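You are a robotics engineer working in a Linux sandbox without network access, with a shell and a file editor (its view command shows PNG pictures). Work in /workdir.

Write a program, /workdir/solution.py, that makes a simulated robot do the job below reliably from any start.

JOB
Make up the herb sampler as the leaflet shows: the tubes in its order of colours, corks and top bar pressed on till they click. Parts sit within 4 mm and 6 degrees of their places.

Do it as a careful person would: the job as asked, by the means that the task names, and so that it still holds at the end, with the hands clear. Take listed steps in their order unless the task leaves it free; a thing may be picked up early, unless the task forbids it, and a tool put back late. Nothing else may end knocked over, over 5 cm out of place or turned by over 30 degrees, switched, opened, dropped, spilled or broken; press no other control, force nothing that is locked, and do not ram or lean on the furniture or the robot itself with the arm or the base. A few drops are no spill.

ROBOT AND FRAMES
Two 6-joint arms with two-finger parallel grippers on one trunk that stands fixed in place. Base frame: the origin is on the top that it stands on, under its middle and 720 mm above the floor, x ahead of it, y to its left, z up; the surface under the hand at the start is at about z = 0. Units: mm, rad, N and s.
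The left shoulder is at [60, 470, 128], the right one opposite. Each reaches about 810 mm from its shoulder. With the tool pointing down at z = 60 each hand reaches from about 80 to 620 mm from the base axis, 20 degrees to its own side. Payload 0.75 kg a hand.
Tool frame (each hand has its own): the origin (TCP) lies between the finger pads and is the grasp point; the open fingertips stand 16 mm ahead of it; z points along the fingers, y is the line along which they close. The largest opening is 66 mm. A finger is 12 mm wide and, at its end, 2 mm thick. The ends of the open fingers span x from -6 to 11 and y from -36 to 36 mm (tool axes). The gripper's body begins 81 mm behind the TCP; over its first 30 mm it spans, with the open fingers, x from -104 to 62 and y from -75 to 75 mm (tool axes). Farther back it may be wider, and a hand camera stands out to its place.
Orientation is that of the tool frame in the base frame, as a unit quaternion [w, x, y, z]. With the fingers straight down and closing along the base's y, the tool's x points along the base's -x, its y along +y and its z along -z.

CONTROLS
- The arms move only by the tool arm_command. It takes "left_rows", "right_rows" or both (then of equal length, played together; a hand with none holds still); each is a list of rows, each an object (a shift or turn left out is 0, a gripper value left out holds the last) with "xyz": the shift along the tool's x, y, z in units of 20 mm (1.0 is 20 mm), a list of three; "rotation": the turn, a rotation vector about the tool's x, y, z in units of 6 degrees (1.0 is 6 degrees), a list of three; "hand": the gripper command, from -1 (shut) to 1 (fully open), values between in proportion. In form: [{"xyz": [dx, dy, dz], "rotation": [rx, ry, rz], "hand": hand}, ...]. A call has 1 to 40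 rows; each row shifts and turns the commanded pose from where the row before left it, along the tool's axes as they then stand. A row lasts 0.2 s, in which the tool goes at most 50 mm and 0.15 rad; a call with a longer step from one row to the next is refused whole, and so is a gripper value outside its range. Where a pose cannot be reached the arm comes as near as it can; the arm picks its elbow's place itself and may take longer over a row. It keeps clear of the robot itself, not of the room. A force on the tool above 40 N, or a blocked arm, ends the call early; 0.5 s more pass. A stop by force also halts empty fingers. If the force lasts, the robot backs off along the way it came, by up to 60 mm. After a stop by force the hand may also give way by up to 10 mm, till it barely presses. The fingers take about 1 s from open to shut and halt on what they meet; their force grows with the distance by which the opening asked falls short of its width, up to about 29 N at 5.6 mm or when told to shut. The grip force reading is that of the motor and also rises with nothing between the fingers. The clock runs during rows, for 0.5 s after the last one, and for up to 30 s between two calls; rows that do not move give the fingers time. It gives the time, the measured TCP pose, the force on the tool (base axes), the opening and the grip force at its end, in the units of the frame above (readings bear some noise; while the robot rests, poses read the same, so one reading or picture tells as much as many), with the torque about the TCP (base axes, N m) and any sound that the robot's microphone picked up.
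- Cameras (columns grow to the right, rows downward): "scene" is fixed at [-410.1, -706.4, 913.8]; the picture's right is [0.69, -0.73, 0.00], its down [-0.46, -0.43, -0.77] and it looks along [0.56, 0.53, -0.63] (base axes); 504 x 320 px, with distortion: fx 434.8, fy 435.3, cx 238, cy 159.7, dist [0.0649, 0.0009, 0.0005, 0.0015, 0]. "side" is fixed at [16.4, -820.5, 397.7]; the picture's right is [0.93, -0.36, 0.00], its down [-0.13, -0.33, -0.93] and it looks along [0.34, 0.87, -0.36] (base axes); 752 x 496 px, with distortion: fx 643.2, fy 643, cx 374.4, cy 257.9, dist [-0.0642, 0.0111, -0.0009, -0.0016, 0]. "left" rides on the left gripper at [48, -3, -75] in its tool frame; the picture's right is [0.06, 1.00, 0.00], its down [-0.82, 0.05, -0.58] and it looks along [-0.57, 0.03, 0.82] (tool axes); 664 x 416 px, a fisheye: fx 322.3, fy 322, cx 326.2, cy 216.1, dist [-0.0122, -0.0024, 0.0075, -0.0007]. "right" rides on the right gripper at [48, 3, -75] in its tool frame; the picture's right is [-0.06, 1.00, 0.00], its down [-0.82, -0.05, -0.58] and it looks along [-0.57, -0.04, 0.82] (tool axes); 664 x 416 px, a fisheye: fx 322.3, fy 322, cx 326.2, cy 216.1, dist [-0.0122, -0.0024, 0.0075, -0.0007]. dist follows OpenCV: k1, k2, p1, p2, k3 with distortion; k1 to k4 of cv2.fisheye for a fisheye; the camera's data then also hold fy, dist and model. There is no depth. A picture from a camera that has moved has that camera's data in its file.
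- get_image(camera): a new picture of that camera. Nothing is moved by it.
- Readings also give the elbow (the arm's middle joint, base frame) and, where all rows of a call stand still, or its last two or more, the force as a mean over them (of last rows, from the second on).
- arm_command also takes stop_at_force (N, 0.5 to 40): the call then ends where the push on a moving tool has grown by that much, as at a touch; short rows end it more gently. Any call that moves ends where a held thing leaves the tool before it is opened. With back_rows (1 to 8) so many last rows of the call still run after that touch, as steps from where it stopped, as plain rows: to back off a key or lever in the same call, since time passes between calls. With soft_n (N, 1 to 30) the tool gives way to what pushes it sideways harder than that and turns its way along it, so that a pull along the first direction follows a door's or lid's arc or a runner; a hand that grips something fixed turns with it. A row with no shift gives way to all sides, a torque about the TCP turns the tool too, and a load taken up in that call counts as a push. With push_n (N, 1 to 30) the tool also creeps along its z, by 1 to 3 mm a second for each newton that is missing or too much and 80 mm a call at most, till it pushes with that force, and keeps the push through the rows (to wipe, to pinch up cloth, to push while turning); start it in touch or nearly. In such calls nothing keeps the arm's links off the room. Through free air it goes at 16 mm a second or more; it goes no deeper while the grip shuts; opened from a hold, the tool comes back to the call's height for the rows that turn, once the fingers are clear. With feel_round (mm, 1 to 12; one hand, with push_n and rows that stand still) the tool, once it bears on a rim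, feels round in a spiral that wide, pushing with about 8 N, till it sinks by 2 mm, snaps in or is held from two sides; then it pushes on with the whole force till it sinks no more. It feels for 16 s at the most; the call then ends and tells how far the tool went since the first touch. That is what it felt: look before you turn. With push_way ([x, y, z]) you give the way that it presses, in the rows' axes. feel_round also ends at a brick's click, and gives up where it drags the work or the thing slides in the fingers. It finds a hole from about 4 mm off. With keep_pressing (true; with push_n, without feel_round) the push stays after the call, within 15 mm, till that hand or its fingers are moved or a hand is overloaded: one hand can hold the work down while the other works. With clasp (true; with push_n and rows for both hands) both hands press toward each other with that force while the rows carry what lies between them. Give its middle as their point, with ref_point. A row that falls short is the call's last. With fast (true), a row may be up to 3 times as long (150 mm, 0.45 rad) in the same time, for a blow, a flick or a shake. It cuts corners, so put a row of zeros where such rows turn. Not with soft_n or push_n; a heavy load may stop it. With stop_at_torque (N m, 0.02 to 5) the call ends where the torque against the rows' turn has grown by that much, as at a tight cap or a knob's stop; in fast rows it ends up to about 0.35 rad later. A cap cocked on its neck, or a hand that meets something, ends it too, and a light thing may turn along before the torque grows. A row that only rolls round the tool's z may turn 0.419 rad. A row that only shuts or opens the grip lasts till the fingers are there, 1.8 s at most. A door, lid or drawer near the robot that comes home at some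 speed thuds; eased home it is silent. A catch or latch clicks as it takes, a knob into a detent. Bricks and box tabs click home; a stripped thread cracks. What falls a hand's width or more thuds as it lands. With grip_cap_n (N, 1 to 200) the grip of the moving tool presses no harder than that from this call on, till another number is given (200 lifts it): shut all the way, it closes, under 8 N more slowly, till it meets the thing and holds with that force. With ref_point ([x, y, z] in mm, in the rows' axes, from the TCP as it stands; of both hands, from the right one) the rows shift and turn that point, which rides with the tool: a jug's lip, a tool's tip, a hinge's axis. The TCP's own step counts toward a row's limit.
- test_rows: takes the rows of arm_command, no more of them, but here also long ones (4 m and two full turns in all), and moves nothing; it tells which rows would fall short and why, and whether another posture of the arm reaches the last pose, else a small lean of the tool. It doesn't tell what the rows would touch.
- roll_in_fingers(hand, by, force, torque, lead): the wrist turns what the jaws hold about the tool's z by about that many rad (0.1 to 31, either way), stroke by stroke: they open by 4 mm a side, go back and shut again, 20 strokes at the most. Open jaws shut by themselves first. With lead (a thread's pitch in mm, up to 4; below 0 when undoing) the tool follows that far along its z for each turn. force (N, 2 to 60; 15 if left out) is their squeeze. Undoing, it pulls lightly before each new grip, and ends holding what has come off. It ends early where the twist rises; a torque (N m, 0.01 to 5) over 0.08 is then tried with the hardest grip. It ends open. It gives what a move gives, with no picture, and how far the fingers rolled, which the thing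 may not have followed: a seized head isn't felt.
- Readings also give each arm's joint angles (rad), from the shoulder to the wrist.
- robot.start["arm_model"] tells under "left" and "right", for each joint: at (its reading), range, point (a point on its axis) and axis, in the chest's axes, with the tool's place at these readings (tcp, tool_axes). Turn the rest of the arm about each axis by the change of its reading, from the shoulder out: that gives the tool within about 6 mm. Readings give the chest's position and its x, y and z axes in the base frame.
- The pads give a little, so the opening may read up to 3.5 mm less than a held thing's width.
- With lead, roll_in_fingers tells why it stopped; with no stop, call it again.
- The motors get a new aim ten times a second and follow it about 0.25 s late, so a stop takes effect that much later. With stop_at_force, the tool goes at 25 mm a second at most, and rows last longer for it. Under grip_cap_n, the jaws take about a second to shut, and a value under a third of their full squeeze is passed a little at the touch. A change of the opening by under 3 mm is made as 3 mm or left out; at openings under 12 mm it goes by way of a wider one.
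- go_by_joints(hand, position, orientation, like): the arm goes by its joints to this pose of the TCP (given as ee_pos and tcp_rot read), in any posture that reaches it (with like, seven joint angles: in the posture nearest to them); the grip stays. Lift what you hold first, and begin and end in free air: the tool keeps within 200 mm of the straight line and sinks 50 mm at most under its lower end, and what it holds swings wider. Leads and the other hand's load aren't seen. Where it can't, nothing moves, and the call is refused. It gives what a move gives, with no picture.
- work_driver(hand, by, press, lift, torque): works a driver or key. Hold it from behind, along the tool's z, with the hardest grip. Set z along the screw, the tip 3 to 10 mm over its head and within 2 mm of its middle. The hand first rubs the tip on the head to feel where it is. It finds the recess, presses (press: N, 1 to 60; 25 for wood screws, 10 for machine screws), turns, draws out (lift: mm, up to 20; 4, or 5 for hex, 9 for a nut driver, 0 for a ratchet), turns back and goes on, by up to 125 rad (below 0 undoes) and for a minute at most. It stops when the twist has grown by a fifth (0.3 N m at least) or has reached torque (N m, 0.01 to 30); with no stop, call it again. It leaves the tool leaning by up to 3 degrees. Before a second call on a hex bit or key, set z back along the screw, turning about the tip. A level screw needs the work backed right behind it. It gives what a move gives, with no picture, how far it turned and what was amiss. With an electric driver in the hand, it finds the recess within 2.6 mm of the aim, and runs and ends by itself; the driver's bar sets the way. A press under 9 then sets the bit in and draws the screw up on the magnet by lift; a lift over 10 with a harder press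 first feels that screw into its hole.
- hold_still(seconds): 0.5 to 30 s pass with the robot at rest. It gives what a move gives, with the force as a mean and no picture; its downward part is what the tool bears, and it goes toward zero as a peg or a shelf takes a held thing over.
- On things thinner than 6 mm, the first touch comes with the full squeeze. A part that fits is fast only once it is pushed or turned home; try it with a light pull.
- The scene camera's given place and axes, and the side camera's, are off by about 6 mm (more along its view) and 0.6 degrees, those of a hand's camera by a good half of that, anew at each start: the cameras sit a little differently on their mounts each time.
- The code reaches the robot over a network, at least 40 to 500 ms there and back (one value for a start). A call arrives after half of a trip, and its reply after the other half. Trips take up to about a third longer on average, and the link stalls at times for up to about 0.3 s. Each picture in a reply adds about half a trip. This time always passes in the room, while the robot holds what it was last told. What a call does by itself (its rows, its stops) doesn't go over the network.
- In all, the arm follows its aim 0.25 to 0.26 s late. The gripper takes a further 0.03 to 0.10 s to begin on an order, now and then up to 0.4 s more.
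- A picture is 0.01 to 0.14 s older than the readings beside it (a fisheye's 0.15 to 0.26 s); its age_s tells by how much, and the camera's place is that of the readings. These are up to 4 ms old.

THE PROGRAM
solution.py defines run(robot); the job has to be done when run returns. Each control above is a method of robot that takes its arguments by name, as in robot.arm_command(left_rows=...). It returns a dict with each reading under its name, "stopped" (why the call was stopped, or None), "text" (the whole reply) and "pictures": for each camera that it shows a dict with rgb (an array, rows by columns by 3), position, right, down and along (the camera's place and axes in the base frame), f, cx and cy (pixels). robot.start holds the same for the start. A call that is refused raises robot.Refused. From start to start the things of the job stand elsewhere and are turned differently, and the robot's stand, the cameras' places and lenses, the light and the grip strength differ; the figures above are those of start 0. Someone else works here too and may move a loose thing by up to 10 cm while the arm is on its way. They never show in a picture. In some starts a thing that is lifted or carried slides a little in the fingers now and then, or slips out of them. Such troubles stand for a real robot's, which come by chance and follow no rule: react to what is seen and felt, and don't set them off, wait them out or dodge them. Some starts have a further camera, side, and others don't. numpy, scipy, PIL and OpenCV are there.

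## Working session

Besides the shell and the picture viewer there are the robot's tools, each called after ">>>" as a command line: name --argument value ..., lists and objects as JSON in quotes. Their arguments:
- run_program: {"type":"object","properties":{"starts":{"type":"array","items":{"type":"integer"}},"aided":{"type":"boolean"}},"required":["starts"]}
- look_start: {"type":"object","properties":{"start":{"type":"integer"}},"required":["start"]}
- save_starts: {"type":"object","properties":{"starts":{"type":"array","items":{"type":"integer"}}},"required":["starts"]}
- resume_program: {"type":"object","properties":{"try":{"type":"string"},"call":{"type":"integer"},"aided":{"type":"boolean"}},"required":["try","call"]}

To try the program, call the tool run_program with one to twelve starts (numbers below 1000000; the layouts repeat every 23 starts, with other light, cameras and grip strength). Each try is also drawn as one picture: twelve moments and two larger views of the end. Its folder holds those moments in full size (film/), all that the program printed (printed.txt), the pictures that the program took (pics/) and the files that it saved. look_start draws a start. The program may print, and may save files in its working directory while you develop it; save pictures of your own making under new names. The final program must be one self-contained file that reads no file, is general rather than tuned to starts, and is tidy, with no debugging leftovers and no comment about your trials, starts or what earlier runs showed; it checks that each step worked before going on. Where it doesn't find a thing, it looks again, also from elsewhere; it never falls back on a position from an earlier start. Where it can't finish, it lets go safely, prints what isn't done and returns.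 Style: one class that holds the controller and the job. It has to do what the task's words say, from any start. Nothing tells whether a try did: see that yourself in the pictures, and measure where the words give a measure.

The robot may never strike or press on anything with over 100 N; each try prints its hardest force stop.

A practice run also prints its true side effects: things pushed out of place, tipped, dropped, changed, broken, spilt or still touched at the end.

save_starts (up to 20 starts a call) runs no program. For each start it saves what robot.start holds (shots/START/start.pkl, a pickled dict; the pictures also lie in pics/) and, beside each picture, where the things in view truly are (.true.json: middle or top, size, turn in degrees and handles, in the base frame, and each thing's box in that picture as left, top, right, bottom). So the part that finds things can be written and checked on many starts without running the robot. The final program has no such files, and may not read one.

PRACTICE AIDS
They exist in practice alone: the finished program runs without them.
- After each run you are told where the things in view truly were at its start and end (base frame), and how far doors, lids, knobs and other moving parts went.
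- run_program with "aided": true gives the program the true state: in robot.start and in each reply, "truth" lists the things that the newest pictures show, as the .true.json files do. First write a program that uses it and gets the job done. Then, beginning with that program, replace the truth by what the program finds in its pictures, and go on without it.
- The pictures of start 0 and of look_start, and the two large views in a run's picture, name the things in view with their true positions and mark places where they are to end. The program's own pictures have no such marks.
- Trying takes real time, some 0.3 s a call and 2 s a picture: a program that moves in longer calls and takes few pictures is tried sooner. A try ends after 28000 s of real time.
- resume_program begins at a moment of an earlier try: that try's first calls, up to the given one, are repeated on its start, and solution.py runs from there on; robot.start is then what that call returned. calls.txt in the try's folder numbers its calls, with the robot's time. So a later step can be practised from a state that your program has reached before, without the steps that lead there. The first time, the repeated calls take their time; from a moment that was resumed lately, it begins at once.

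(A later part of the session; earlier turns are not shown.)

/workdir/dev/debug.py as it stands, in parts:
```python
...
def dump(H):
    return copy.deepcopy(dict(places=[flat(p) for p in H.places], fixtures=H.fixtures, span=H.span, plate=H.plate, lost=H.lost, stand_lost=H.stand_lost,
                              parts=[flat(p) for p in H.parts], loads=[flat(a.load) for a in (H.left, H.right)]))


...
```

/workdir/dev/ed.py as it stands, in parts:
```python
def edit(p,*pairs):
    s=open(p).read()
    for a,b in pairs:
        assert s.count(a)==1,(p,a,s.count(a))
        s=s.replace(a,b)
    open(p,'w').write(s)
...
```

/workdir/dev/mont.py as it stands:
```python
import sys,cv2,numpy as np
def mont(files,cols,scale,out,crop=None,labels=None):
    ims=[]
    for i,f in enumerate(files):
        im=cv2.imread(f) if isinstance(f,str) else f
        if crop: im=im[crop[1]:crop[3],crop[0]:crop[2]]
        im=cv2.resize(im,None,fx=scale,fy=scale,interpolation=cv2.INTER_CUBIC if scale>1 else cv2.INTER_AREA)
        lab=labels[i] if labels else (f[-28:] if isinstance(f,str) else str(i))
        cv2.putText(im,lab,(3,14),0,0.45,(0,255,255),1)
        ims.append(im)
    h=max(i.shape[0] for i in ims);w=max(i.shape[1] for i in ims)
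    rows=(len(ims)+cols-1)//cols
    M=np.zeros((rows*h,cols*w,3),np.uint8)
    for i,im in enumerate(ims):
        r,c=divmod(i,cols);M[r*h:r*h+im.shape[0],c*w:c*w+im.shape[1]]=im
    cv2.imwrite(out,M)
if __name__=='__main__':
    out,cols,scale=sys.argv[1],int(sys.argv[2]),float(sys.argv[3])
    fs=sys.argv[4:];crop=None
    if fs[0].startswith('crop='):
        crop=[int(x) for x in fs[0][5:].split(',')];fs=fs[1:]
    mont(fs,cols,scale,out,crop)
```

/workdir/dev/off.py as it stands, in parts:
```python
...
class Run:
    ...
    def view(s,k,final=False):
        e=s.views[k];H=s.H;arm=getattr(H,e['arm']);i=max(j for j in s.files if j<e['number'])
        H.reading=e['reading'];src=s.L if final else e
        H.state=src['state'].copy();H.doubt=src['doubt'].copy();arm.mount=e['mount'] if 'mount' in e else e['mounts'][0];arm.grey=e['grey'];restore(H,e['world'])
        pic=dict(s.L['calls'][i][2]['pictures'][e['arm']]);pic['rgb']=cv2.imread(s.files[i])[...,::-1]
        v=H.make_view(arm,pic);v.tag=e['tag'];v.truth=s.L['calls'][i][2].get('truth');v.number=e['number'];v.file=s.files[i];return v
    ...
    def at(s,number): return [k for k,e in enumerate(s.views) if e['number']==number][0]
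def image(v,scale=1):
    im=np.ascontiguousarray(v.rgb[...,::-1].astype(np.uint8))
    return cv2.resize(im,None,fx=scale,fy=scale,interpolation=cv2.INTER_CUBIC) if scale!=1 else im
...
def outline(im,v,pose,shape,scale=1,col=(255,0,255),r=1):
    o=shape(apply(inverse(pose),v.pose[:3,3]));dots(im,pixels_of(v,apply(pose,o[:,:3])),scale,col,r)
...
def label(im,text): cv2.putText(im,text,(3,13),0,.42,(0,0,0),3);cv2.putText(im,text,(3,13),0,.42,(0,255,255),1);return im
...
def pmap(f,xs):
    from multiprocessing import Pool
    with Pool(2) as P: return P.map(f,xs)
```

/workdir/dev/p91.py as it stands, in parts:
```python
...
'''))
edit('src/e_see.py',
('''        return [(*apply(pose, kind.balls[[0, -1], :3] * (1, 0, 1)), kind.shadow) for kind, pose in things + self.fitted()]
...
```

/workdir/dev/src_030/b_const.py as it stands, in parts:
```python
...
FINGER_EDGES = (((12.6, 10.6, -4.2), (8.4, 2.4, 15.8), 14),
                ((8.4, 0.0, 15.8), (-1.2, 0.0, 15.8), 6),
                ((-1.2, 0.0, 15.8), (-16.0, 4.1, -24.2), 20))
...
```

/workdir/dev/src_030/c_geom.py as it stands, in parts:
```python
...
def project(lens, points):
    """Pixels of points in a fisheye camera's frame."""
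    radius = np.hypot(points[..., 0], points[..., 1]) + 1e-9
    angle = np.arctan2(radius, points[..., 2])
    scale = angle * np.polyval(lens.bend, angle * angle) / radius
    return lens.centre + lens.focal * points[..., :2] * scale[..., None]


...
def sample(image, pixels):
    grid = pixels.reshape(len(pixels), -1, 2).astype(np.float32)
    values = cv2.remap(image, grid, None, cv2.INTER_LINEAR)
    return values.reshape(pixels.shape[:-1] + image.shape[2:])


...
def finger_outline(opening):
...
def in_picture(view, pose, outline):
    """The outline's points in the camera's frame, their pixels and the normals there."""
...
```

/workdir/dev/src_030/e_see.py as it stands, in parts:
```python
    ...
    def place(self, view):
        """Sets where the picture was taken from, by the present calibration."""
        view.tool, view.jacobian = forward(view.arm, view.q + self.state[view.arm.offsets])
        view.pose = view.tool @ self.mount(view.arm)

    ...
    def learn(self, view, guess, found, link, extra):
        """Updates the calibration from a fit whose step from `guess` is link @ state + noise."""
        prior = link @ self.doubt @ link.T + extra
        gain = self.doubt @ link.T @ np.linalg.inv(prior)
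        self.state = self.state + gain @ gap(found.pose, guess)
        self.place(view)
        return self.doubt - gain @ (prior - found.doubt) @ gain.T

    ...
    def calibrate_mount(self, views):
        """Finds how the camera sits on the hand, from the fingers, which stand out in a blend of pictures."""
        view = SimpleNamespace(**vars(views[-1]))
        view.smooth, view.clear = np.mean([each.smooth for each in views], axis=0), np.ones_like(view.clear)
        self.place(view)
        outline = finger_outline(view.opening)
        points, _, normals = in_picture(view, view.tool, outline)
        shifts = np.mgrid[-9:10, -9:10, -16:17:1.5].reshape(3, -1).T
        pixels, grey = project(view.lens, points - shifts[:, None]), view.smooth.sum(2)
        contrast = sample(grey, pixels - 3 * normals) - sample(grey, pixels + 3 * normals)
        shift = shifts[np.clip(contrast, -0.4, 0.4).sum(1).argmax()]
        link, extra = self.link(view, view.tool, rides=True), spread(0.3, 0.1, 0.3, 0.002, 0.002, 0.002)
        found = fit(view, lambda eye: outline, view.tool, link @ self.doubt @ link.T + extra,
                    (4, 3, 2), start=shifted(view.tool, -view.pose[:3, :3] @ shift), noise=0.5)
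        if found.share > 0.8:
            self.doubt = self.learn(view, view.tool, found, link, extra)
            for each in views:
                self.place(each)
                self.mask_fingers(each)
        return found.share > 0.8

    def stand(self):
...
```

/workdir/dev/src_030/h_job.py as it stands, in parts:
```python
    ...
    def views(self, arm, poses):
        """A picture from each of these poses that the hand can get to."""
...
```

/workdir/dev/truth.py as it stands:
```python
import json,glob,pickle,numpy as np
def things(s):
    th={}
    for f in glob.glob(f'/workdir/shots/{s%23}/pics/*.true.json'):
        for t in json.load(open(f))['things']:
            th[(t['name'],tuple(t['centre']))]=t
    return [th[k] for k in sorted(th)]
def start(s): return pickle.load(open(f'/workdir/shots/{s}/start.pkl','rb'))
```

```bash
cd /workdir/dev; cat off.py | head -80; grep -E "calibrate|load v" ../runs/030_start107/log.txt | sed -E 's/^\[([0-9]*) [0-9]*s\] +/\1 /' | awk '{print}' | cut -c1-100 | grep -vE "\[-?0\.[0-9], -?0\.[0-9], -?0\.[0-9]\]\[" | head -50
```

```text
import os
os.environ['OMP_NUM_THREADS']=os.environ['OPENBLAS_NUM_THREADS']='1'
"""offline access to the pictures of a run"""
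import pickle,glob,os,json,copy
from sol import *
cv2.setNumThreads(0)
from mont import mont
import truth
exec(open('/workdir/dev/debug.py').read())
class Fake:
    class Refused(Exception): pass
class Run:
        s.path=path if os.path.isdir(path) else '/workdir/runs/'+path
        s.L=pickle.load(open(s.path+'/log.pkl','rb'));s.seed=int(s.path.rstrip('/').split('start')[-1])
        files=sorted((f for f in glob.glob(s.path+'/pics/*.png') if not os.path.basename(f).startswith('000_')),key=lambda f:int(os.path.basename(f).split('_')[0]))
        gi=[i for i,c in enumerate(s.L['calls']) if c[0]=='get_image']
        s.files=dict(zip(gi,files[len(files)-len(gi):]));s.views=s.L['views']
        r=Fake();r.start=s.L['start'];s.H=HerbSampler(r)
    def view(s,k,final=False):
        e=s.views[k];H=s.H;arm=getattr(H,e['arm']);i=max(j for j in s.files if j<e['number'])
        H.reading=e['reading'];src=s.L if final else e
        H.state=src['state'].copy();H.doubt=src['doubt'].copy();arm.mount=e['mount'] if 'mount' in e else e['mounts'][0];arm.grey=e['grey'];restore(H,e['world'])
        pic=dict(s.L['calls'][i][2]['pictures'][e['arm']]);pic['rgb']=cv2.imread(s.files[i])[...,::-1]
        v=H.make_view(arm,pic);v.tag=e['tag'];v.truth=s.L['calls'][i][2].get('truth');v.number=e['number'];v.file=s.files[i];return v
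    def find(s,word): return [k for k,e in enumerate(s.views) if word in e['tag']]
    def at(s,number): return [k for k,e in enumerate(s.views) if e['number']==number][0]
def image(v,scale=1):
    im=np.ascontiguousarray(v.rgb[...,::-1].astype(np.uint8))
    return cv2.resize(im,None,fx=scale,fy=scale,interpolation=cv2.INTER_CUBIC) if scale!=1 else im
def dots(im,px,scale=1,col=(255,0,255),r=1):
    for p in np.atleast_2d(px):
        if np.isfinite(p).all() and abs(p).max()<5000: cv2.circle(im,tuple((((p+.5)*scale-.5)*16).round().astype(int).tolist()),int(r*16),col,-1,cv2.LINE_AA,4)
def outline(im,v,pose,shape,scale=1,col=(255,0,255),r=1):
    o=shape(apply(inverse(pose),v.pose[:3,3]));dots(im,pixels_of(v,apply(pose,o[:,:3])),scale,col,r)
def crop(im,c,half,scale=1):
    c=(np.array(c)*scale).astype(int);h=(np.array(half)*scale*np.ones(2)).astype(int)
    p=cv2.copyMakeBorder(im,4000//4,4000//4,4000//4,4000//4,cv2.BORDER_CONSTANT);c=np.clip(c,-1000+h,np.array(im.shape[1::-1])+1000-h)+1000
    return p[c[1]-h[1]:c[1]+h[1],c[0]-h[0]:c[0]+h[0]].copy()
def label(im,text): cv2.putText(im,text,(3,13),0,.42,(0,0,0),3);cv2.putText(im,text,(3,13),0,.42,(0,255,255),1);return im
def start_view(s,name):
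    r=Fake();r.start=truth.start(s);H=HerbSampler(r);arm=getattr(H,name);r.get_image=lambda camera:r.start;r.hold_still=lambda seconds:r.start
    return H,H.look(arm)
def true_in(s,name): return json.load(open(f'/workdir/shots/{s}/pics/000_{name}.true.json'))['things']

def replay(path):
    """views in order with a calibration that is redone by the present code"""
    R=Run(path);r=Fake();r.start=R.L['start'];H=HerbSampler(r)
    for e in R.views:
        arm=getattr(H,e['arm']);i=max(j for j in R.files if j<e['number']);H.reading=e['reading']
        if arm.mount is None: arm.mount=e['mount'] if 'mount' in e else e['mounts'][0]
        pic=dict(R.L['calls'][i][2]['pictures'][e['arm']]);pic['rgb']=cv2.imread(R.files[i])[...,::-1]
        v=H.make_view(arm,pic);v.tag=e['tag'];v.seed=R.seed;v.number=e['number'];yield H,v

def views_of(path,*tags):
    """views with the final offline calibration"""
    st=pickle.load(open(path+'/recal.pkl','rb'))
    for H,v in replay(path):
        if v.tag.startswith(tags):
            H.state,H.doubt=st[0].copy(),st[1].copy();H.place(v);H.mask_fingers(v);yield H,v
def nearest(seed,word,p):
    ts=[t for t in truth.things(seed) if word in t['name']]
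    if not ts: return None,np.full(3,999.)
    t=min(ts,key=lambda t:np.linalg.norm(t['centre']-p));return t,p-t['centre']
RUNS=sorted(glob.glob('/workdir/runs/00[79]*'))
def pmap(f,xs):
    from multiprocessing import Pool
    with Pool(2) as P: return P.map(f,xs)
6 > calibrate L
18 calibrate_mount [v9 v12 v15 v18] -> True
18 > calibrate R
31 calibrate_mount [v22 v25 v28 v31] -> True
51 load v51 L True [0.1, -0.9, -1.9][0.5, -0.2, -0.1]
157 load v157 L True [0.2, -1.1, -1.1][0.5, -0.0, -0.1]
212 load v212 R True [-0.3, -2.7, -2.2][0.0, -0.5, 0.0]
344 load v344 L True [1.6, -0.0, -1.9][0.1, 3.1, -0.0]
378 load v378 R True [-1.1, -3.2, -1.4][0.5, -0.8, -0.2]
503 load v503 R True [0.4, -3.5, -1.4][0.4, -0.5, -0.1]
632 load v632 R True [-0.2, -3.1, -2.1][-0.1, -0.7, 0.0]
756 load v756 R True [-0.4, -3.2, -1.8][0.7, -2.6, -0.1]
892 load v892 R True [-1.4, -3.0, -2.6][-0.0, -1.6, -0.0]
1194 load v1194 R True [-1.3, -2.9, -0.4][0.1, -0.6, -0.0]
1235 load v1235 R True [-1.0, -1.4, -2.1][0.3, -1.9, -0.1]
1406 load v1406 R True [0.7, -2.9, -2.4][0.5, 0.2, -0.4]
1441 load v1441 L True [-0.4, -0.1, -1.7][0.3, -0.7, -0.2]
1444 load v1444 L True [0.9, -0.0, -1.4][0.4, 2.3, -0.2]
1484 load v1484 R True [-0.7, -3.2, -0.7][1.1, -1.8, -0.9]
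1499 load v1499 L True [0.8, -0.1, -1.4][0.2, 2.7, -0.0]
1537 load v1537 R True [-1.2, -0.1, -0.2][0.5, 0.4, -0.0]
```

```bash
cd /workdir/dev; rm -f /tmp/a.png; cat show.py | head -40; python3 show.py 2 1.0 030_start107:212,215,344,347
```

```text
"""show.py run:num[:crop] ... -> /tmp/a.png with the believed stand, fingers and load drawn in"""
import sys
from off import *
ims=[];cache={}
cols=int(sys.argv[1]);scale=float(sys.argv[2])
for a in sys.argv[3:]:
    name,nums,*box=a.split(':');R=cache.setdefault(name,None) or Run(name);cache[name]=R
    for num in nums.split(','):
        k=max(k for k,e in enumerate(R.views) if e['number']<=int(num))
        v=R.view(k);H=R.H
        if k+1<len(R.views):
            e=R.views[k+1];H.state=e['state'].copy();H.place(v)
            for arm,l in zip((H.left,H.right),e['world']['loads']):
                if arm.load and l: arm.load.held=l['held']
        im=image(v,scale)
        outline(im,v,H.stand(),stand_outline,scale,(255,255,0),.8);outline(im,v,v.tool,lambda e:finger_outline(v.opening),scale,(0,255,0),.8)
        for arm in (H.left,H.right):
            if arm.load: outline(im,v,H.pose(arm)@arm.load.held,arm.load.kind.outline,scale,(255,0,255),.8)
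        for p in H.parts: outline(im,v,p.pose,p.kind.outline,scale,(0,0,255),.7)
        if box: l,t,r,b=(np.array(box[0].split(','),float)*scale).astype(int);im=im[t:b,l:r].copy()
        ims.append(label(im,'%s %d %s'%(name,v.number,v.arm.name)))
ims+=[0*ims[0]]*(-len(ims)%cols)
cv2.imwrite('/tmp/a.png',np.vstack([np.hstack(ims[i:i+cols]) for i in range(0,len(ims),cols)]))
```

View /tmp/a.png

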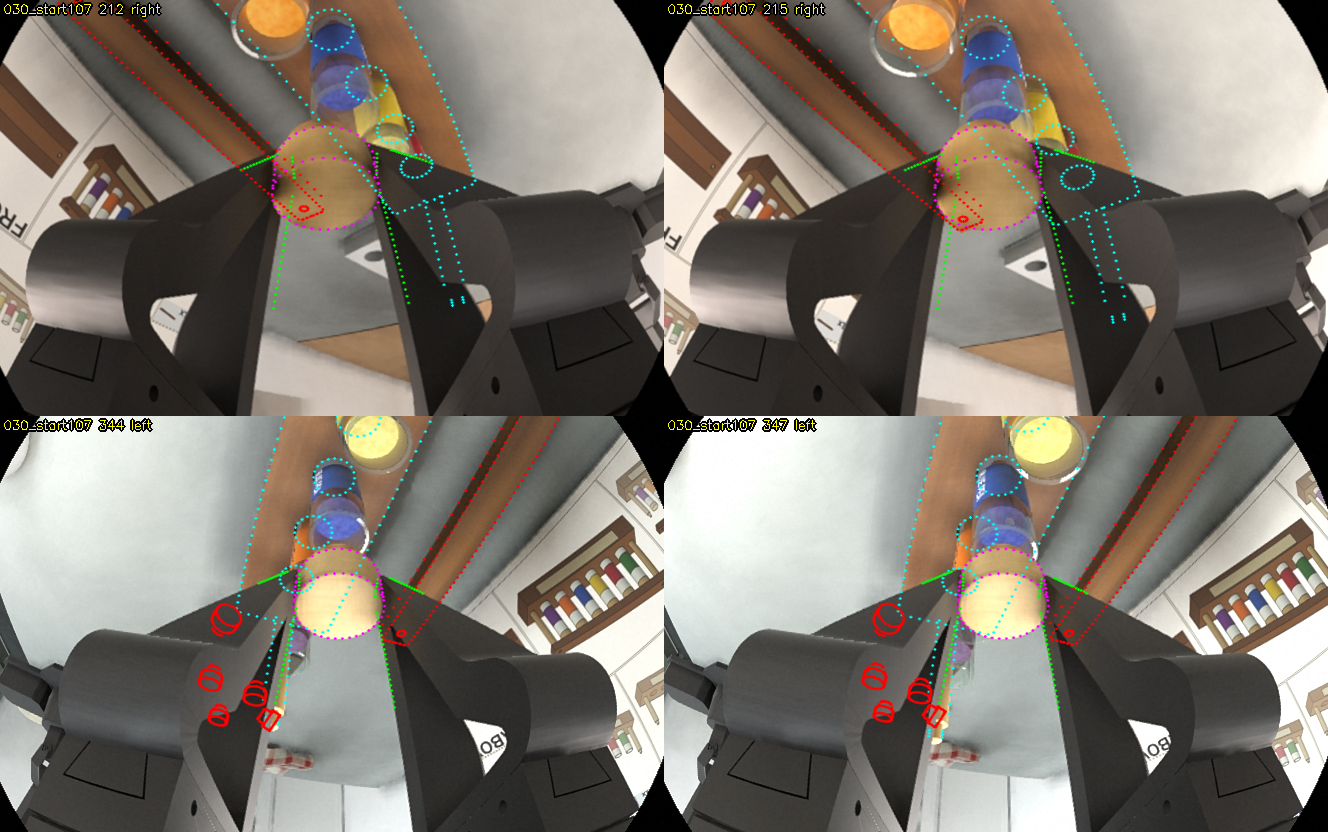

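```bash
cd /workdir/dev; sed -n 1,40p ../runs/030_start107/log.txt | cut -c1-120 | sed -n 1,36p; cat > t80.py <<'EOF'
from off import *
R=Run('030_start107');H=R.H
for e in R.views:
    if e['arm']=='right' and e['number'] in (22,31,35,38,41,45,206,212,378,1484): print(e['number'],e['state'][18:21].round(2),np.degrees(e['state'][21:24]).round(2),np.degrees(e['state'][12:18]).round(2),e['reading']['right_opening'])
vs=[R.view(R.at(n)) for n in (22,25,28,31)]
e=[e for e in R.views if e['number']>31][0];H.state=e['state'].copy()
ims=[]
for v in vs:
    H.place(v);im=image(v,1);outline(im,v,v.tool,lambda e:finger_outline(v.opening),1,(0,255,0),.8);ims.append(label(im,str(v.number)))
cv2.imwrite('/tmp/a.png',np.vstack([np.hstack(ims[:2]),np.hstack(ims[2:])]))
EOF
rm -f /tmp/a.png; python3 t80.py
```

```text
[0 0s] CHECKPOINT 000 0
[0 0s] > recover 
[2 2s] > survey_stand 
[6 9s]     track v6 [12.1, 16.5, 5.7][-3.0, 1.9, 0.4] fit(205 0.87)
[6 9s]     track v6 [-65.0, 319.7, 5.9][-2.5, 1.7, -2.5] fit(210 0.89)
[6 9s]     find_stand v6 -> fit(210 0.89)
[6 9s] CHECKPOINT 006 6
[6 9s] > calibrate L
[18 26s]     calibrate_mount [v9 v12 v15 v18] -> True
[18 26s]     track v9 [-1.7, 2.0, -1.3][-0.8, 0.0, 0.3] fit(272 0.94)
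[18 26s]     track v9 [-1.1, 1.9, -1.3][-0.8, 0.1, -0.1] fit(272 0.94)
[18 26s]     find_stand v9 -> fit(272 0.94)
[18 26s]     track v12 [-0.5, 1.2, 0.3][-0.3, 0.2, -0.1] fit(283 1.00)
[18 26s]     track v15 [-0.4, 0.1, -0.1][0.0, -0.1, 0.0] fit(196 0.96)
[18 26s]     track v18 [0.2, -0.0, -0.0][0.0, -0.0, 0.0] fit(217 0.92)
[18 26s]     plate_side v9 -> -0.00
[18 26s]     plate_side v12 -> 1.00
[18 26s]     plate_side v15 -> -0.00
[18 26s]     plate_side v18 -> -0.00
[18 26s] CHECKPOINT 018 18
[18 26s] > calibrate R
[31 50s]     calibrate_mount [v22 v25 v28 v31] -> True
[31 50s]     track v22 [-33.0, 3.4, 12.6][1.7, -4.5, 2.5] fit(276 0.96)
[31 50s]     track v22 [8.3, 2.1, 11.8][1.7, -4.8, -3.6] fit(273 0.94)
[31 50s]     find_stand v22 -> fit(273 0.94)
[31 50s]     track v25 [-2.9, -1.0, 0.7][-0.3, -0.8, -0.0] fit(167 0.77)
[31 50s]     track v28 [2.4, -4.9, 1.6][0.0, 0.3, -0.1] fit(163 0.88)
[31 50s]     track v31 [-1.0, 2.6, -1.1][-0.2, 0.0, 0.1] fit(237 0.80)
[31 50s]     plate_side v22 -> 1.00
[31 50s]     plate_side v25 -> -0.00
[31 50s]     plate_side v28 -> -0.00
[31 50s]     plate_side v31 -> 1.00
[31 50s] CHECKPOINT 031 31
[31 50s] CHECKPOINT 031 31
[31 50s] > survey_leaflet 
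[35 57s]     find_tubes v35 -> [tube([407.3, 293.7, 57.8] t1) tube([348.8, 277.3, 59.2] t0) tube([316.4, 389.5, 61.4] t0
22 [0. 0. 0.] [0. 0. 0.] [0.  0.  0.8 0.  0.  0. ] 66.1
31 [0. 0. 0.] [0. 0. 0.] [0.  0.  0.8 0.  0.  0. ] 66.1
206 [-3.32 -0.18 10.32] [ 0.81  0.51 -0.47] [-0.09 -1.52  0.75  2.14 -1.22  5.29] 44.9
212 [-3.32 -0.18 10.32] [ 0.81  0.51 -0.47] [-0.09 -1.52  0.75  2.14 -1.22  5.29] 23.5
378 [-3.28 -0.24 10.32] [ 0.76  0.49 -0.47] [-0.04 -1.53  0.83  2.1  -1.27  5.44] 23.8
1484 [-3.34 -0.21  9.65] [ 0.92  0.65 -0.42] [-0.35 -1.56  0.78  2.46 -1.19  5.27] 25.2
```

View /tmp/a.png

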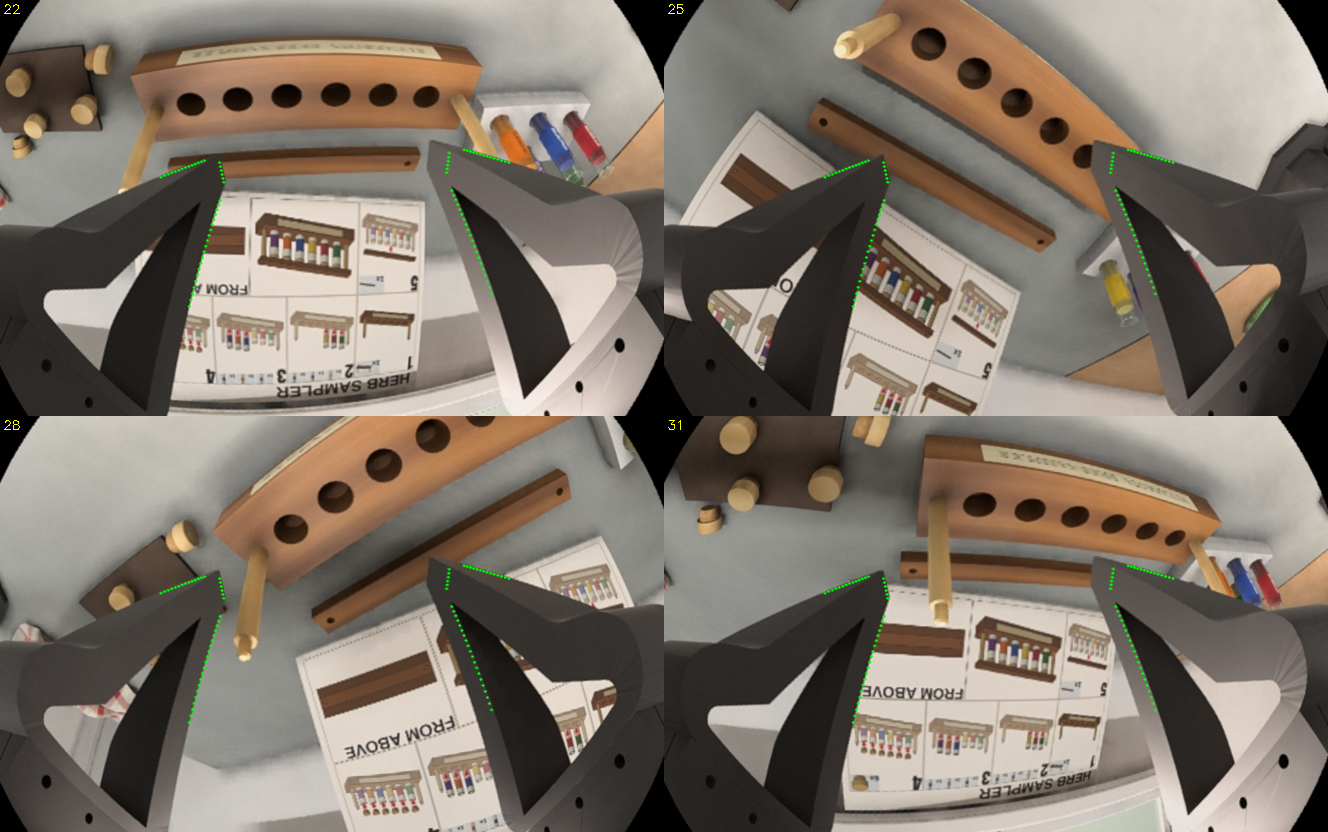

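```bash
cd /workdir/dev; cat > t81.py <<'EOF'
from off import *
def one(name):
    try: R=Run(name)
    except Exception as e: return []
    out=[]
    for arm in ('left','right'):
        ks=[k for k,e in enumerate(R.views) if e['tag']=='calibrate' and e['arm']==arm][:4]
        if len(ks)<4: continue
        vs=[R.view(k) for k in ks];v=vs[-1]
        more=[k for k,e in enumerate(R.views) if e['arm']==arm and k>ks[-1]]
        out.append(dict(name=name,arm=arm,files=[x.file for x in vs],ks=ks,after=R.views[more[0]]['state'].copy() if more else None,final=R.L['state'].copy()))
    return out
names=[os.path.basename(p) for p in sorted(glob.glob('/workdir/runs/02[1256789]_*')+glob.glob('/workdir/runs/030_*'))]
r=sum(pmap(one,names),[]);pickle.dump(r,open('cal.pkl','wb'));print(len(r))
m=np.array([d['final'][6:12] if d['arm']=='left' else d['final'][18:24] for d in r]);m[:,3:]=np.degrees(m[:,3:])
print(m.mean(0).round(2),m.std(0).round(2));
for d,x in zip(r,m):
    if abs(x[2])>8 or abs(x[:2]).max()>6: print(d['name'],d['arm'],x.round(1))
ims=[]
for name,arm in (('030_start107','right'),('030_start107','left'),('030_start101','right'),('027_start60','left')):
    d=[d for d in r if d['name']==name and d['arm']==arm][0];R=Run(name);vs=[R.view(k) for k in d['ks']]
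    g=[np.sqrt(sum((cv2.Sobel(v.smooth,-1,*o,ksize=3)**2).sum(2) for o in ((1,0),(0,1))))/8 for v in vs]
    e=np.sort(g,0)[1]
    ims.append(label(cv2.cvtColor(np.clip(e/0.06*255,0,255).astype(np.uint8),cv2.COLOR_GRAY2BGR)[100:380],name+arm))
cv2.imwrite('/tmp/a.png',np.vstack([np.hstack(ims[:2]),np.hstack(ims[2:])]))
EOF
rm -f /tmp/a.png; time python3 t81.py
```

```text
168
[ 0.04  0.15 -0.71 -0.12  0.06  0.04] [2.25 2.19 4.1  0.22 0.23 0.19]
022_start14 right [ 0.7  0.8  9.9 -0.6 -0.4 -0. ]
022_start15 left [-0.7 -1.6 -9.6  0.1  0.2  0.3]
025_start30 right [ 3.3 -0.2 -8.1 -0.1 -0.3  0. ]
027_start57 left [ -1.2   4.1 -10.4  -0.4   0.3   0.2]
027_start57 right [-0.  -0.2 -8.6 -0.4 -0.4  0. ]
027_start58 left [ 6.4  0.3 -6.2 -0.3  0.5  0.2]
027_start73 left [-0.1  1.8 -9.  -0.3  0.3 -0. ]
028_start85 left [-0.7  0.9 -9.2  0.1  0.3 -0.2]
030_start104 right [-1.   0.7  9.3 -0.  -0.2 -0.2]
030_start107 right [-3.3 -0.1  9.5  0.9  0.7 -0.4]
030_start111 left [-2.5  0.4  8.2 -0.5  0.4  0.2]
real	0m13.395s
user	0m20.153s
sys	0m2.547s
```

View /tmp/a.png

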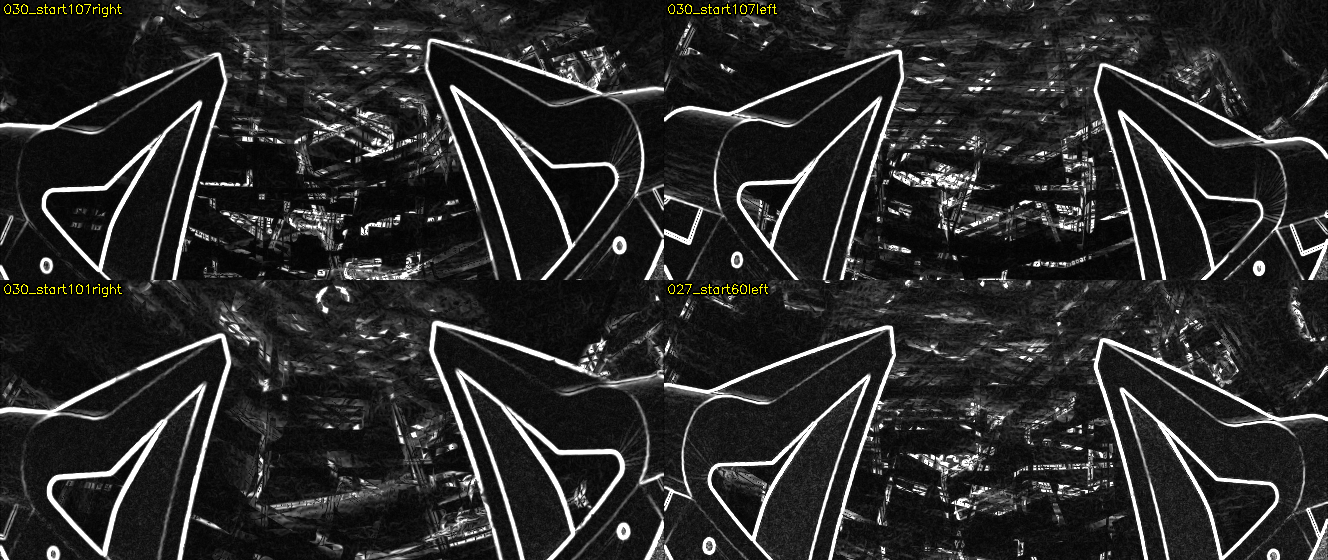

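```bash
cd /workdir/dev; cat > t82.py <<'EOF'
from off import *
r=pickle.load(open('cal.pkl','rb'))
def one(d):
    R=Run(d['name']);H=R.H;vs=[R.view(k) for k in d['ks']];view=vs[-1]
    outline=finger_outline(view.opening)
    points,_,normals=in_picture(view,view.tool,outline)
    shifts=np.mgrid[-9:10,-9:10,-16:17:1.5].reshape(3,-1).T
    pixels=project(view.lens,points-shifts[:,None])
    grey=np.mean([v.smooth for v in vs],0).sum(2)
    res=[]
    A=np.clip(sample(grey,pixels-3*normals)-sample(grey,pixels+3*normals),-.4,.4).mean(1)/.4
    w=np.concatenate([np.full(c,1/c) for s in (0,1) for *_,c in FINGER_EDGES])/6
    steps=np.median([np.linalg.norm(sample(v.smooth,pixels-3*normals)-sample(v.smooth,pixels+3*normals),axis=2) for v in vs],0)
    B=np.minimum(steps,0.12)@w/.12
    st=np.sort([np.linalg.norm(sample(v.smooth,pixels-3*normals)-sample(v.smooth,pixels+3*normals),axis=2) for v in vs],0)[1]
    C=np.minimum(st,0.12)@w/.12
    g=np.sort([np.linalg.norm(np.gradient(v.smooth,axis=(0,1)),axis=(0,3)) for v in vs],0)[1]
    e=cv2.GaussianBlur(np.minimum(g,0.03).astype(np.float32)/.03,(0,0),1.5)
    D=sample(e,pixels)@w
    E=(sample(e,pixels)-sample(e,pixels-7*normals))@w
    F=(sample(e,pixels)-.5*np.max([sample(e,pixels-k*normals) for k in (8,12,16,20)],0))@w
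    ref=d['after'][view.arm.mounting][:3]
    for S in (A,B,C,D,E,F):
        b=shifts[S.argmax()];pb=pixels[S.argmax()]
        far=abs(((pixels-pb)*normals).sum(2)).max(1)>9
        res.append((*(b-ref),S.max(),S.max()-S[far].max()))
    return res
o=np.array(pmap(one,r));pickle.dump(o,open('cal_o.pkl','wb'))
for i,n in enumerate('ABCDEF'):
    x=o[:,i];bad=[(r[k]['name'][-3:],r[k]['arm'][0],x[k,:3].round().tolist()) for k in range(len(r)) if np.linalg.norm(x[k,:3]*(1,1,.5))>2.5]
    print(n,'score min %.2f'%x[:,3].min(),'margins',np.percentile(x[:,4],[0,2,10,50]).round(3),len(bad),bad[:6])
EOF
time python3 t82.py
```

```text
A score min 0.80 margins [0.016 0.085 0.094 0.134] 28 [('t15', 'l', [-0.0, -4.0, -1.0]), ('t19', 'l', [-0.0, -1.0, 6.0]), ('t20', 'l', [0.0, -1.0, 4.0]), ('t21', 'l', [-2.0, -5.0, 0.0]), ('t31', 'l', [1.0, -2.0, 5.0]), ('t36', 'l', [1.0, -1.0, 5.0])]
B score min 0.99 margins [0.056 0.093 0.119 0.151] 32 [('t15', 'l', [-1.0, -4.0, -1.0]), ('t19', 'l', [-0.0, -1.0, 5.0]), ('t21', 'l', [-2.0, -7.0, 3.0]), ('t35', 'l', [-0.0, -2.0, 5.0]), ('t37', 'l', [0.0, -2.0, 4.0]), ('t38', 'l', [-0.0, -2.0, 5.0])]
C score min 0.97 margins [0.087 0.118 0.145 0.16 ] 26 [('t15', 'l', [-0.0, -4.0, -1.0]), ('t19', 'l', [-0.0, -1.0, 6.0]), ('t20', 'l', [0.0, -2.0, 6.0]), ('t21', 'l', [-2.0, -6.0, 2.0]), ('t31', 'l', [1.0, -2.0, 5.0]), ('t38', 'l', [-0.0, -1.0, 5.0])]
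D score min 0.75 margins [0.089 0.116 0.132 0.18 ] 15 [('t15', 'l', [-0.0, -4.0, -1.0]), ('t21', 'l', [-2.0, -5.0, 0.0]), ('t38', 'l', [1.0, -1.0, 5.0]), ('t45', 'l', [1.0, -1.0, 5.0]), ('t50', 'l', [0.0, -0.0, 5.0]), ('t52', 'l', [0.0, -2.0, 4.0])]
E score min 0.42 margins [0.036 0.06  0.099 0.16 ] 15 [('t15', 'l', [-0.0, -4.0, -1.0]), ('t21', 'l', [-2.0, -5.0, 0.0]), ('t38', 'l', [1.0, -1.0, 5.0]), ('t45', 'l', [1.0, -1.0, 5.0]), ('t50', 'l', [0.0, -0.0, 5.0]), ('t52', 'l', [0.0, -2.0, 4.0])]
F score min 0.55 margins [0.067 0.115 0.14  0.193] 15 [('t15', 'l', [-0.0, -4.0, -1.0]), ('t21', 'l', [-2.0, -5.0, 0.0]), ('t38', 'l', [1.0, -1.0, 5.0]), ('t45', 'l', [1.0, -1.0, 5.0]), ('t50', 'l', [0.0, -0.0, 5.0]), ('t52', 'l', [0.0, -2.0, 4.0])]
real	0m43.384s
user	1m20.324s
sys	0m4.952s
```

```bash
cd /workdir/dev; cat > p92.py <<'EOF'
from ed import *
edit('src/e_see.py',
('''        """Finds how the camera sits on the hand, from the fingers, which stand out in a blend of pictures."""
''','''        """Finds how the camera sits on the hand, from the edges of the fingers, which stay put in all pictures."""
'''),
('''        points, _, normals = in_picture(view, view.tool, outline)
        shifts = np.mgrid[-9:10, -9:10, -16:17:1.5].reshape(3, -1).T
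        pixels, grey = project(view.lens, points - shifts[:, None]), view.smooth.sum(2)
        contrast = sample(grey, pixels - 3 * normals) - sample(grey, pixels + 3 * normals)
        shift = shifts[np.clip(contrast, -0.4, 0.4).sum(1).argmax()]
''','''        slopes = np.sort([np.linalg.norm(np.gradient(each.smooth, axis=(0, 1)), axis=(0, 3)) for each in views], 0)
        lasting = cv2.GaussianBlur(np.minimum(slopes[1], 0.03), (0, 0), 1.5)
        weights = np.concatenate([np.full(count, 1 / count) for *_, count in FINGER_EDGES * 2])
        shifts = np.mgrid[-10:11, -10:11, -18:19:1.5].reshape(3, -1).T
        pixels = project(view.lens, in_picture(view, view.tool, outline)[0] - shifts[:, None])
        shift = shifts[(sample(lasting, pixels) @ weights).argmax()]
'''))
EOF
python3 p92.py; ./build.sh none.py; cat > t83.py <<'EOF'
from off import *
import sol
r=pickle.load(open('cal.pkl','rb'))
def one(d):
    R=Run(d['name']);H=R.H;vs=[R.view(k) for k in d['ks']];v=vs[-1]
    shares=[];old=sol.fit
    def spy(*a,**k): f=old(*a,**k);shares.append(f.share);return f
    sol.fit=spy
    ok=H.calibrate_mount(vs);sol.fit=old
    o=finger_outline(v.opening);H.place(v);_,a,n=in_picture(v,v.tool,o)
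    H.state=d['after'].copy();H.place(v);b=in_picture(v,v.tool,o)[1]
    return ok,shares[0],abs(((a-b)*n).sum(1)).max()
o=np.array(pmap(one,r))
print(o[:,0].sum(),np.percentile(o[:,1],[0,1,5,50]).round(2),np.percentile(o[:,2],[50,90,98,100]).round(1))
for d,x in zip(r,o):
    if not x[0] or x[2]>2.5 or x[1]<.86: print(d['name'],d['arm'],x.round(2))
EOF
time python3 t83.py
```

```text
168.0 [0.96 0.98 1.   1.  ] [ 0.3  0.5 14.4 23.2]
022_start15 left [ 1.    1.   15.24]
022_start21 left [ 1.    1.   18.96]
027_start54 left [ 1.    1.   12.65]
028_start85 left [1.   1.   4.89]
030_start106 left [ 1.    1.   23.18]
030_start107 right [ 1.    0.96 21.47]
real	0m23.322s
user	0m41.359s
sys	0m3.743s
```

```bash
cd /workdir/dev; for s in 022_start15 022_start21 027_start54 028_start85 030_start106; do echo $s $(grep -E "calibrate" ../runs/$s/log.txt | cut -c1-80 | sed -E 's/\[[0-9]* [0-9]*s\] +//' | head -6); done; cat > t84.py <<'EOF'
from off import *
r=pickle.load(open('cal.pkl','rb'));ims=[]
for name,arm in (('022_start15','left'),('022_start21','left'),('027_start54','left'),('028_start85','left'),('030_start106','left'),('030_start107','right')):
    d=[d for d in r if d['name']==name and d['arm']==arm][0]
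    R=Run(name);H=R.H;vs=[R.view(k) for k in d['ks']];v=vs[-1];H.calibrate_mount(vs);H.place(v)
    im=image(v);outline(im,v,v.tool,lambda e:finger_outline(v.opening),1,(0,255,0),.8)
    H.state=d['final'].copy();H.place(v);outline(im,v,v.tool,lambda e:finger_outline(v.opening),1,(255,0,255),.6)
    ims.append(label(im[120:340,120:540].copy(),name))
cv2.imwrite('/tmp/a.png',np.vstack([np.hstack(ims[:3]),np.hstack(ims[3:])]))
EOF
rm -f /tmp/a.png; python3 t84.py
```

```text
022_start15 > calibrate L calibrate_mount [v9 v12 v15 v18] -> True calibrate_mount [v9 v12 v15 v18] -> True calibrate_mount [v9 v12 v15 v18] -> True calibrate_mount [v9 v12 v15 v18] -> True calibrate_mount [v9 v12 v15 v18 v21] -> True
022_start21 > calibrate L calibrate_mount [v9 v12 v15 v18] -> True calibrate_mount [v9 v12 v15 v18] -> True calibrate_mount [v9 v12 v15 v18] -> True calibrate_mount [v9 v12 v15 v18] -> True calibrate_mount [v9 v12 v15 v18 v21] -> True
027_start54 > calibrate L calibrate_mount [v9 v12 v15 v18] -> True calibrate_mount [v9 v12 v15 v18] -> True calibrate_mount [v9 v12 v15 v18] -> True calibrate_mount [v9 v12 v15 v18] -> True calibrate_mount [v9 v12 v15 v18 v21] -> True
028_start85 > calibrate L calibrate_mount [v9 v12 v15 v18] -> True calibrate_mount [v9 v12 v15 v18] -> True calibrate_mount [v9 v12 v15 v18] -> True calibrate_mount [v9 v12 v15 v18] -> True calibrate_mount [v9 v12 v15 v18 v21] -> True
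030_start106 > calibrate L calibrate_mount [v9 v12 v15 v18] -> True calibrate_mount [v9 v12 v15 v18] -> True calibrate_mount [v9 v12 v15 v18] -> True calibrate_mount [v9 v12 v15 v18] -> True calibrate_mount [v9 v12 v15 v18 v21] -> True
```

View /tmp/a.png

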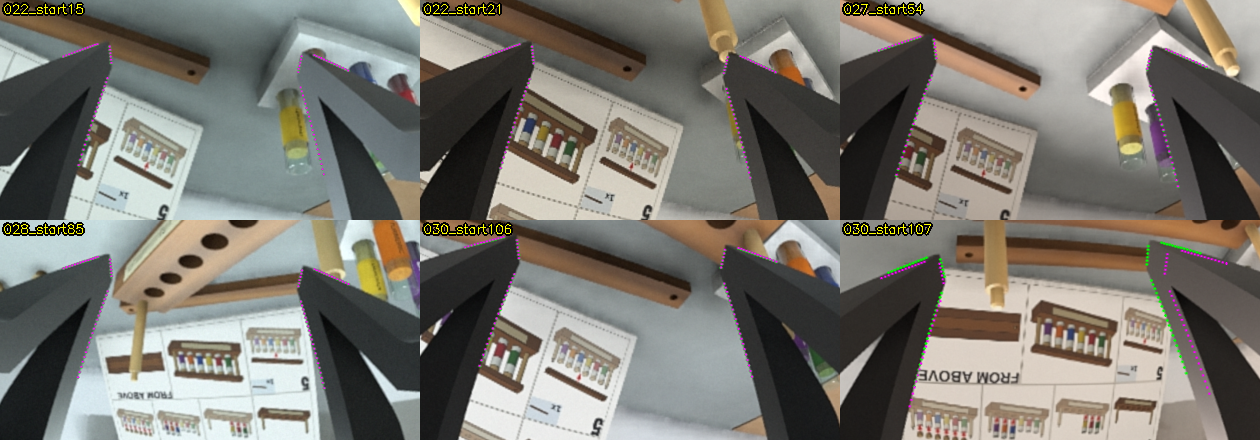

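```bash
cd /workdir/dev; python3 - <<'EOF'
from ed import *
edit('src/e_see.py',("        if found.share > 0.8:\n            self.doubt = self.learn(view, view.tool","        if found.share > 0.88:\n            self.doubt = self.learn(view, view.tool"),("        return found.share > 0.8\n","        return found.share > 0.88\n"))
EOF
./build.sh none.py; for s in 104:'^.36[0-9]':22 105:'^.35[0-9]':14 105:'^.21[0-9]':12 110:'^.34[0-9]':24; do IFS=: read a b c <<< "$s"; echo == $a; ./lg.sh 030_start$a "$b" $c 'ease|pressed|track|wring'; done
```

```text
== 104
360 carry R [24] 36.00 0.95 -> 3
362 load v362 R True [-0.9, 0.2, 0.1][0.0, 0.7, 0.0]
367 opening 38.30 38.3 0.0
368 > take cork([275.0, -300.0, 11.4] t0) plan(R [8, 26, 0] c8)
371 locate v371 cork([274.3, -298.1, 16.0] t48) -> True
371 TROUBLE in take cork([275.0, -300.0, 11.4] t0) plan(R [8, 26, 0] c8) : the cork has moved
371 > recover 
373 > put cork 5
373 > take cork([274.3, -298.1, 16.0] t48) plan(R [14, 34, 0] c6)
376 locate v376 cork([274.3, -299.1, 13.4] t29) -> True
376 TROUBLE in take cork([274.3, -298.1, 16.0] t48) plan(R [14, 34, 0] c6) : the cork has moved
376 > recover 
378 > put cork 5
378 > take cork([274.3, -299.1, 13.4] t29) plan(R [102, 26, 0] c47)
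381 locate v381 cork([273.9, -299.0, 12.3] t27) -> True
384 opening 0 28.6 32.9
386 carry R [24] 30 0.48 -> 22
386 > insert R [63.0, 0.0, 109.0]
388 load v388 R False [0.0, 0.0, 0.0][0.0, 0.0, 0.0]
391 load v391 R False [0.0, 0.0, 0.0][0.0, 0.0, 0.0]
406 load v406 R False [0.0, 0.0, 0.0][0.0, 0.0, 0.0]
409 load v409 R True [-1.6, -1.9, 1.6][0.8, 0.9, -0.3]
== 105
352 touch [22.5, -0.3, 135.0] lean 17
356 SOUND heard: snap
358 CHECKPOINT 358 358
358 > put cork 2
358 > take cork([365.9, -241.3, 19.0] t48) plan(R [10, 34, 0] c6)
361 locate v361 cork([362.0, -242.1, 16.0] t1) -> True
361 TROUBLE in take cork([365.9, -241.3, 19.0] t48) plan(R [10, 34, 0] c6) : the cork has moved
361 > recover 
363 > put cork 2
363 > take cork([362.0, -242.1, 16.0] t1) plan(R [37, 18, 0] c9)
366 locate v366 cork([361.8, -241.9, 16.2] t1) -> True
368 opening 0 25.2 32.3
370 carry R [24] 30 0.48 -> 22
370 > insert R [63.0, 0.0, 109.0]
== 105
210 opening 36.80 37.1 0.1
211 > inspect tube 4
213 measure v213 tube 4 [0.2, 0.3, 0.6][-0.1, -0.0, -0.0]
213 CHECKPOINT 213 213
213 > put cork 4
213 > take cork([316.8, -229.3, 14.6] t0) plan(R [28, 10, 0] c6)
217 locate v217 cork([316.8, -229.3, 14.6] t0) -> False
217 find_corks v217 -> [cork([322.3, -309.6, 16.7] t0) cork([363.3, -299.3, 16.0] t1) cork([364.0, -356.4, 15.6] t0) cork([365.9, -241.3, 19.0] t48)]
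217 TROUBLE in take cork([316.8, -229.3, 14.6] t0) plan(R [28, 10, 0] c6) : the cork is not where it was
217 > recover 
219 > put cork 4
219 > take cork([363.3, -299.3, 16.0] t1) plan(R [29, 10, 0] c6)
== 110
341 load v341 R True [-0.4, -0.1, 1.2][0.0, 0.7, 0.0]
347 opening 38.20 38.1 0.0
348 > take cork([200.0, -120.0, 13.8] t92) plan(R [90, 50, 0] c27)
351 locate v351 cork([202.2, -121.6, 15.7] t3) -> True
351 TROUBLE in take cork([200.0, -120.0, 13.8] t92) plan(R [90, 50, 0] c27) : the cork has moved
351 > recover 
353 > put cork 2
353 > take cork([202.2, -121.6, 15.7] t3) plan(R [98, 18, 0] c4)
356 locate v356 cork([202.2, -121.6, 15.7] t3) -> False
356 find_corks v356 -> [cork([202.6, -111.4, 12.2] t72)]
356 TROUBLE in take cork([202.2, -121.6, 15.7] t3) plan(R [98, 18, 0] c4) : the cork is not where it was
356 > recover 
358 > put cork 2
358 > take cork([202.6, -111.4, 12.2] t72) plan(R [87, 50, 0] c19)
361 locate v361 cork([202.4, -112.2, 12.9] t72) -> True
364 locate v364 cork([202.2, -111.8, 13.8] t72) -> True
368 opening 0 25.2 33.2
369 > set_down R [24]
371 carry R [24] 36.00 0.95 -> 22
373 load v373 R True [-0.4, 0.2, 1.8][0.0, 1.1, -0.0]
379 opening 38.20 38.4 0.1
380 > take cork([365.0, 0.0, 11.4] t0) plan(L [-42, 0, 0] c8)
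384 locate v384 cork([365.0, 1.1, 8.1] t0) -> True
387 opening 0 25.2 32.8
```

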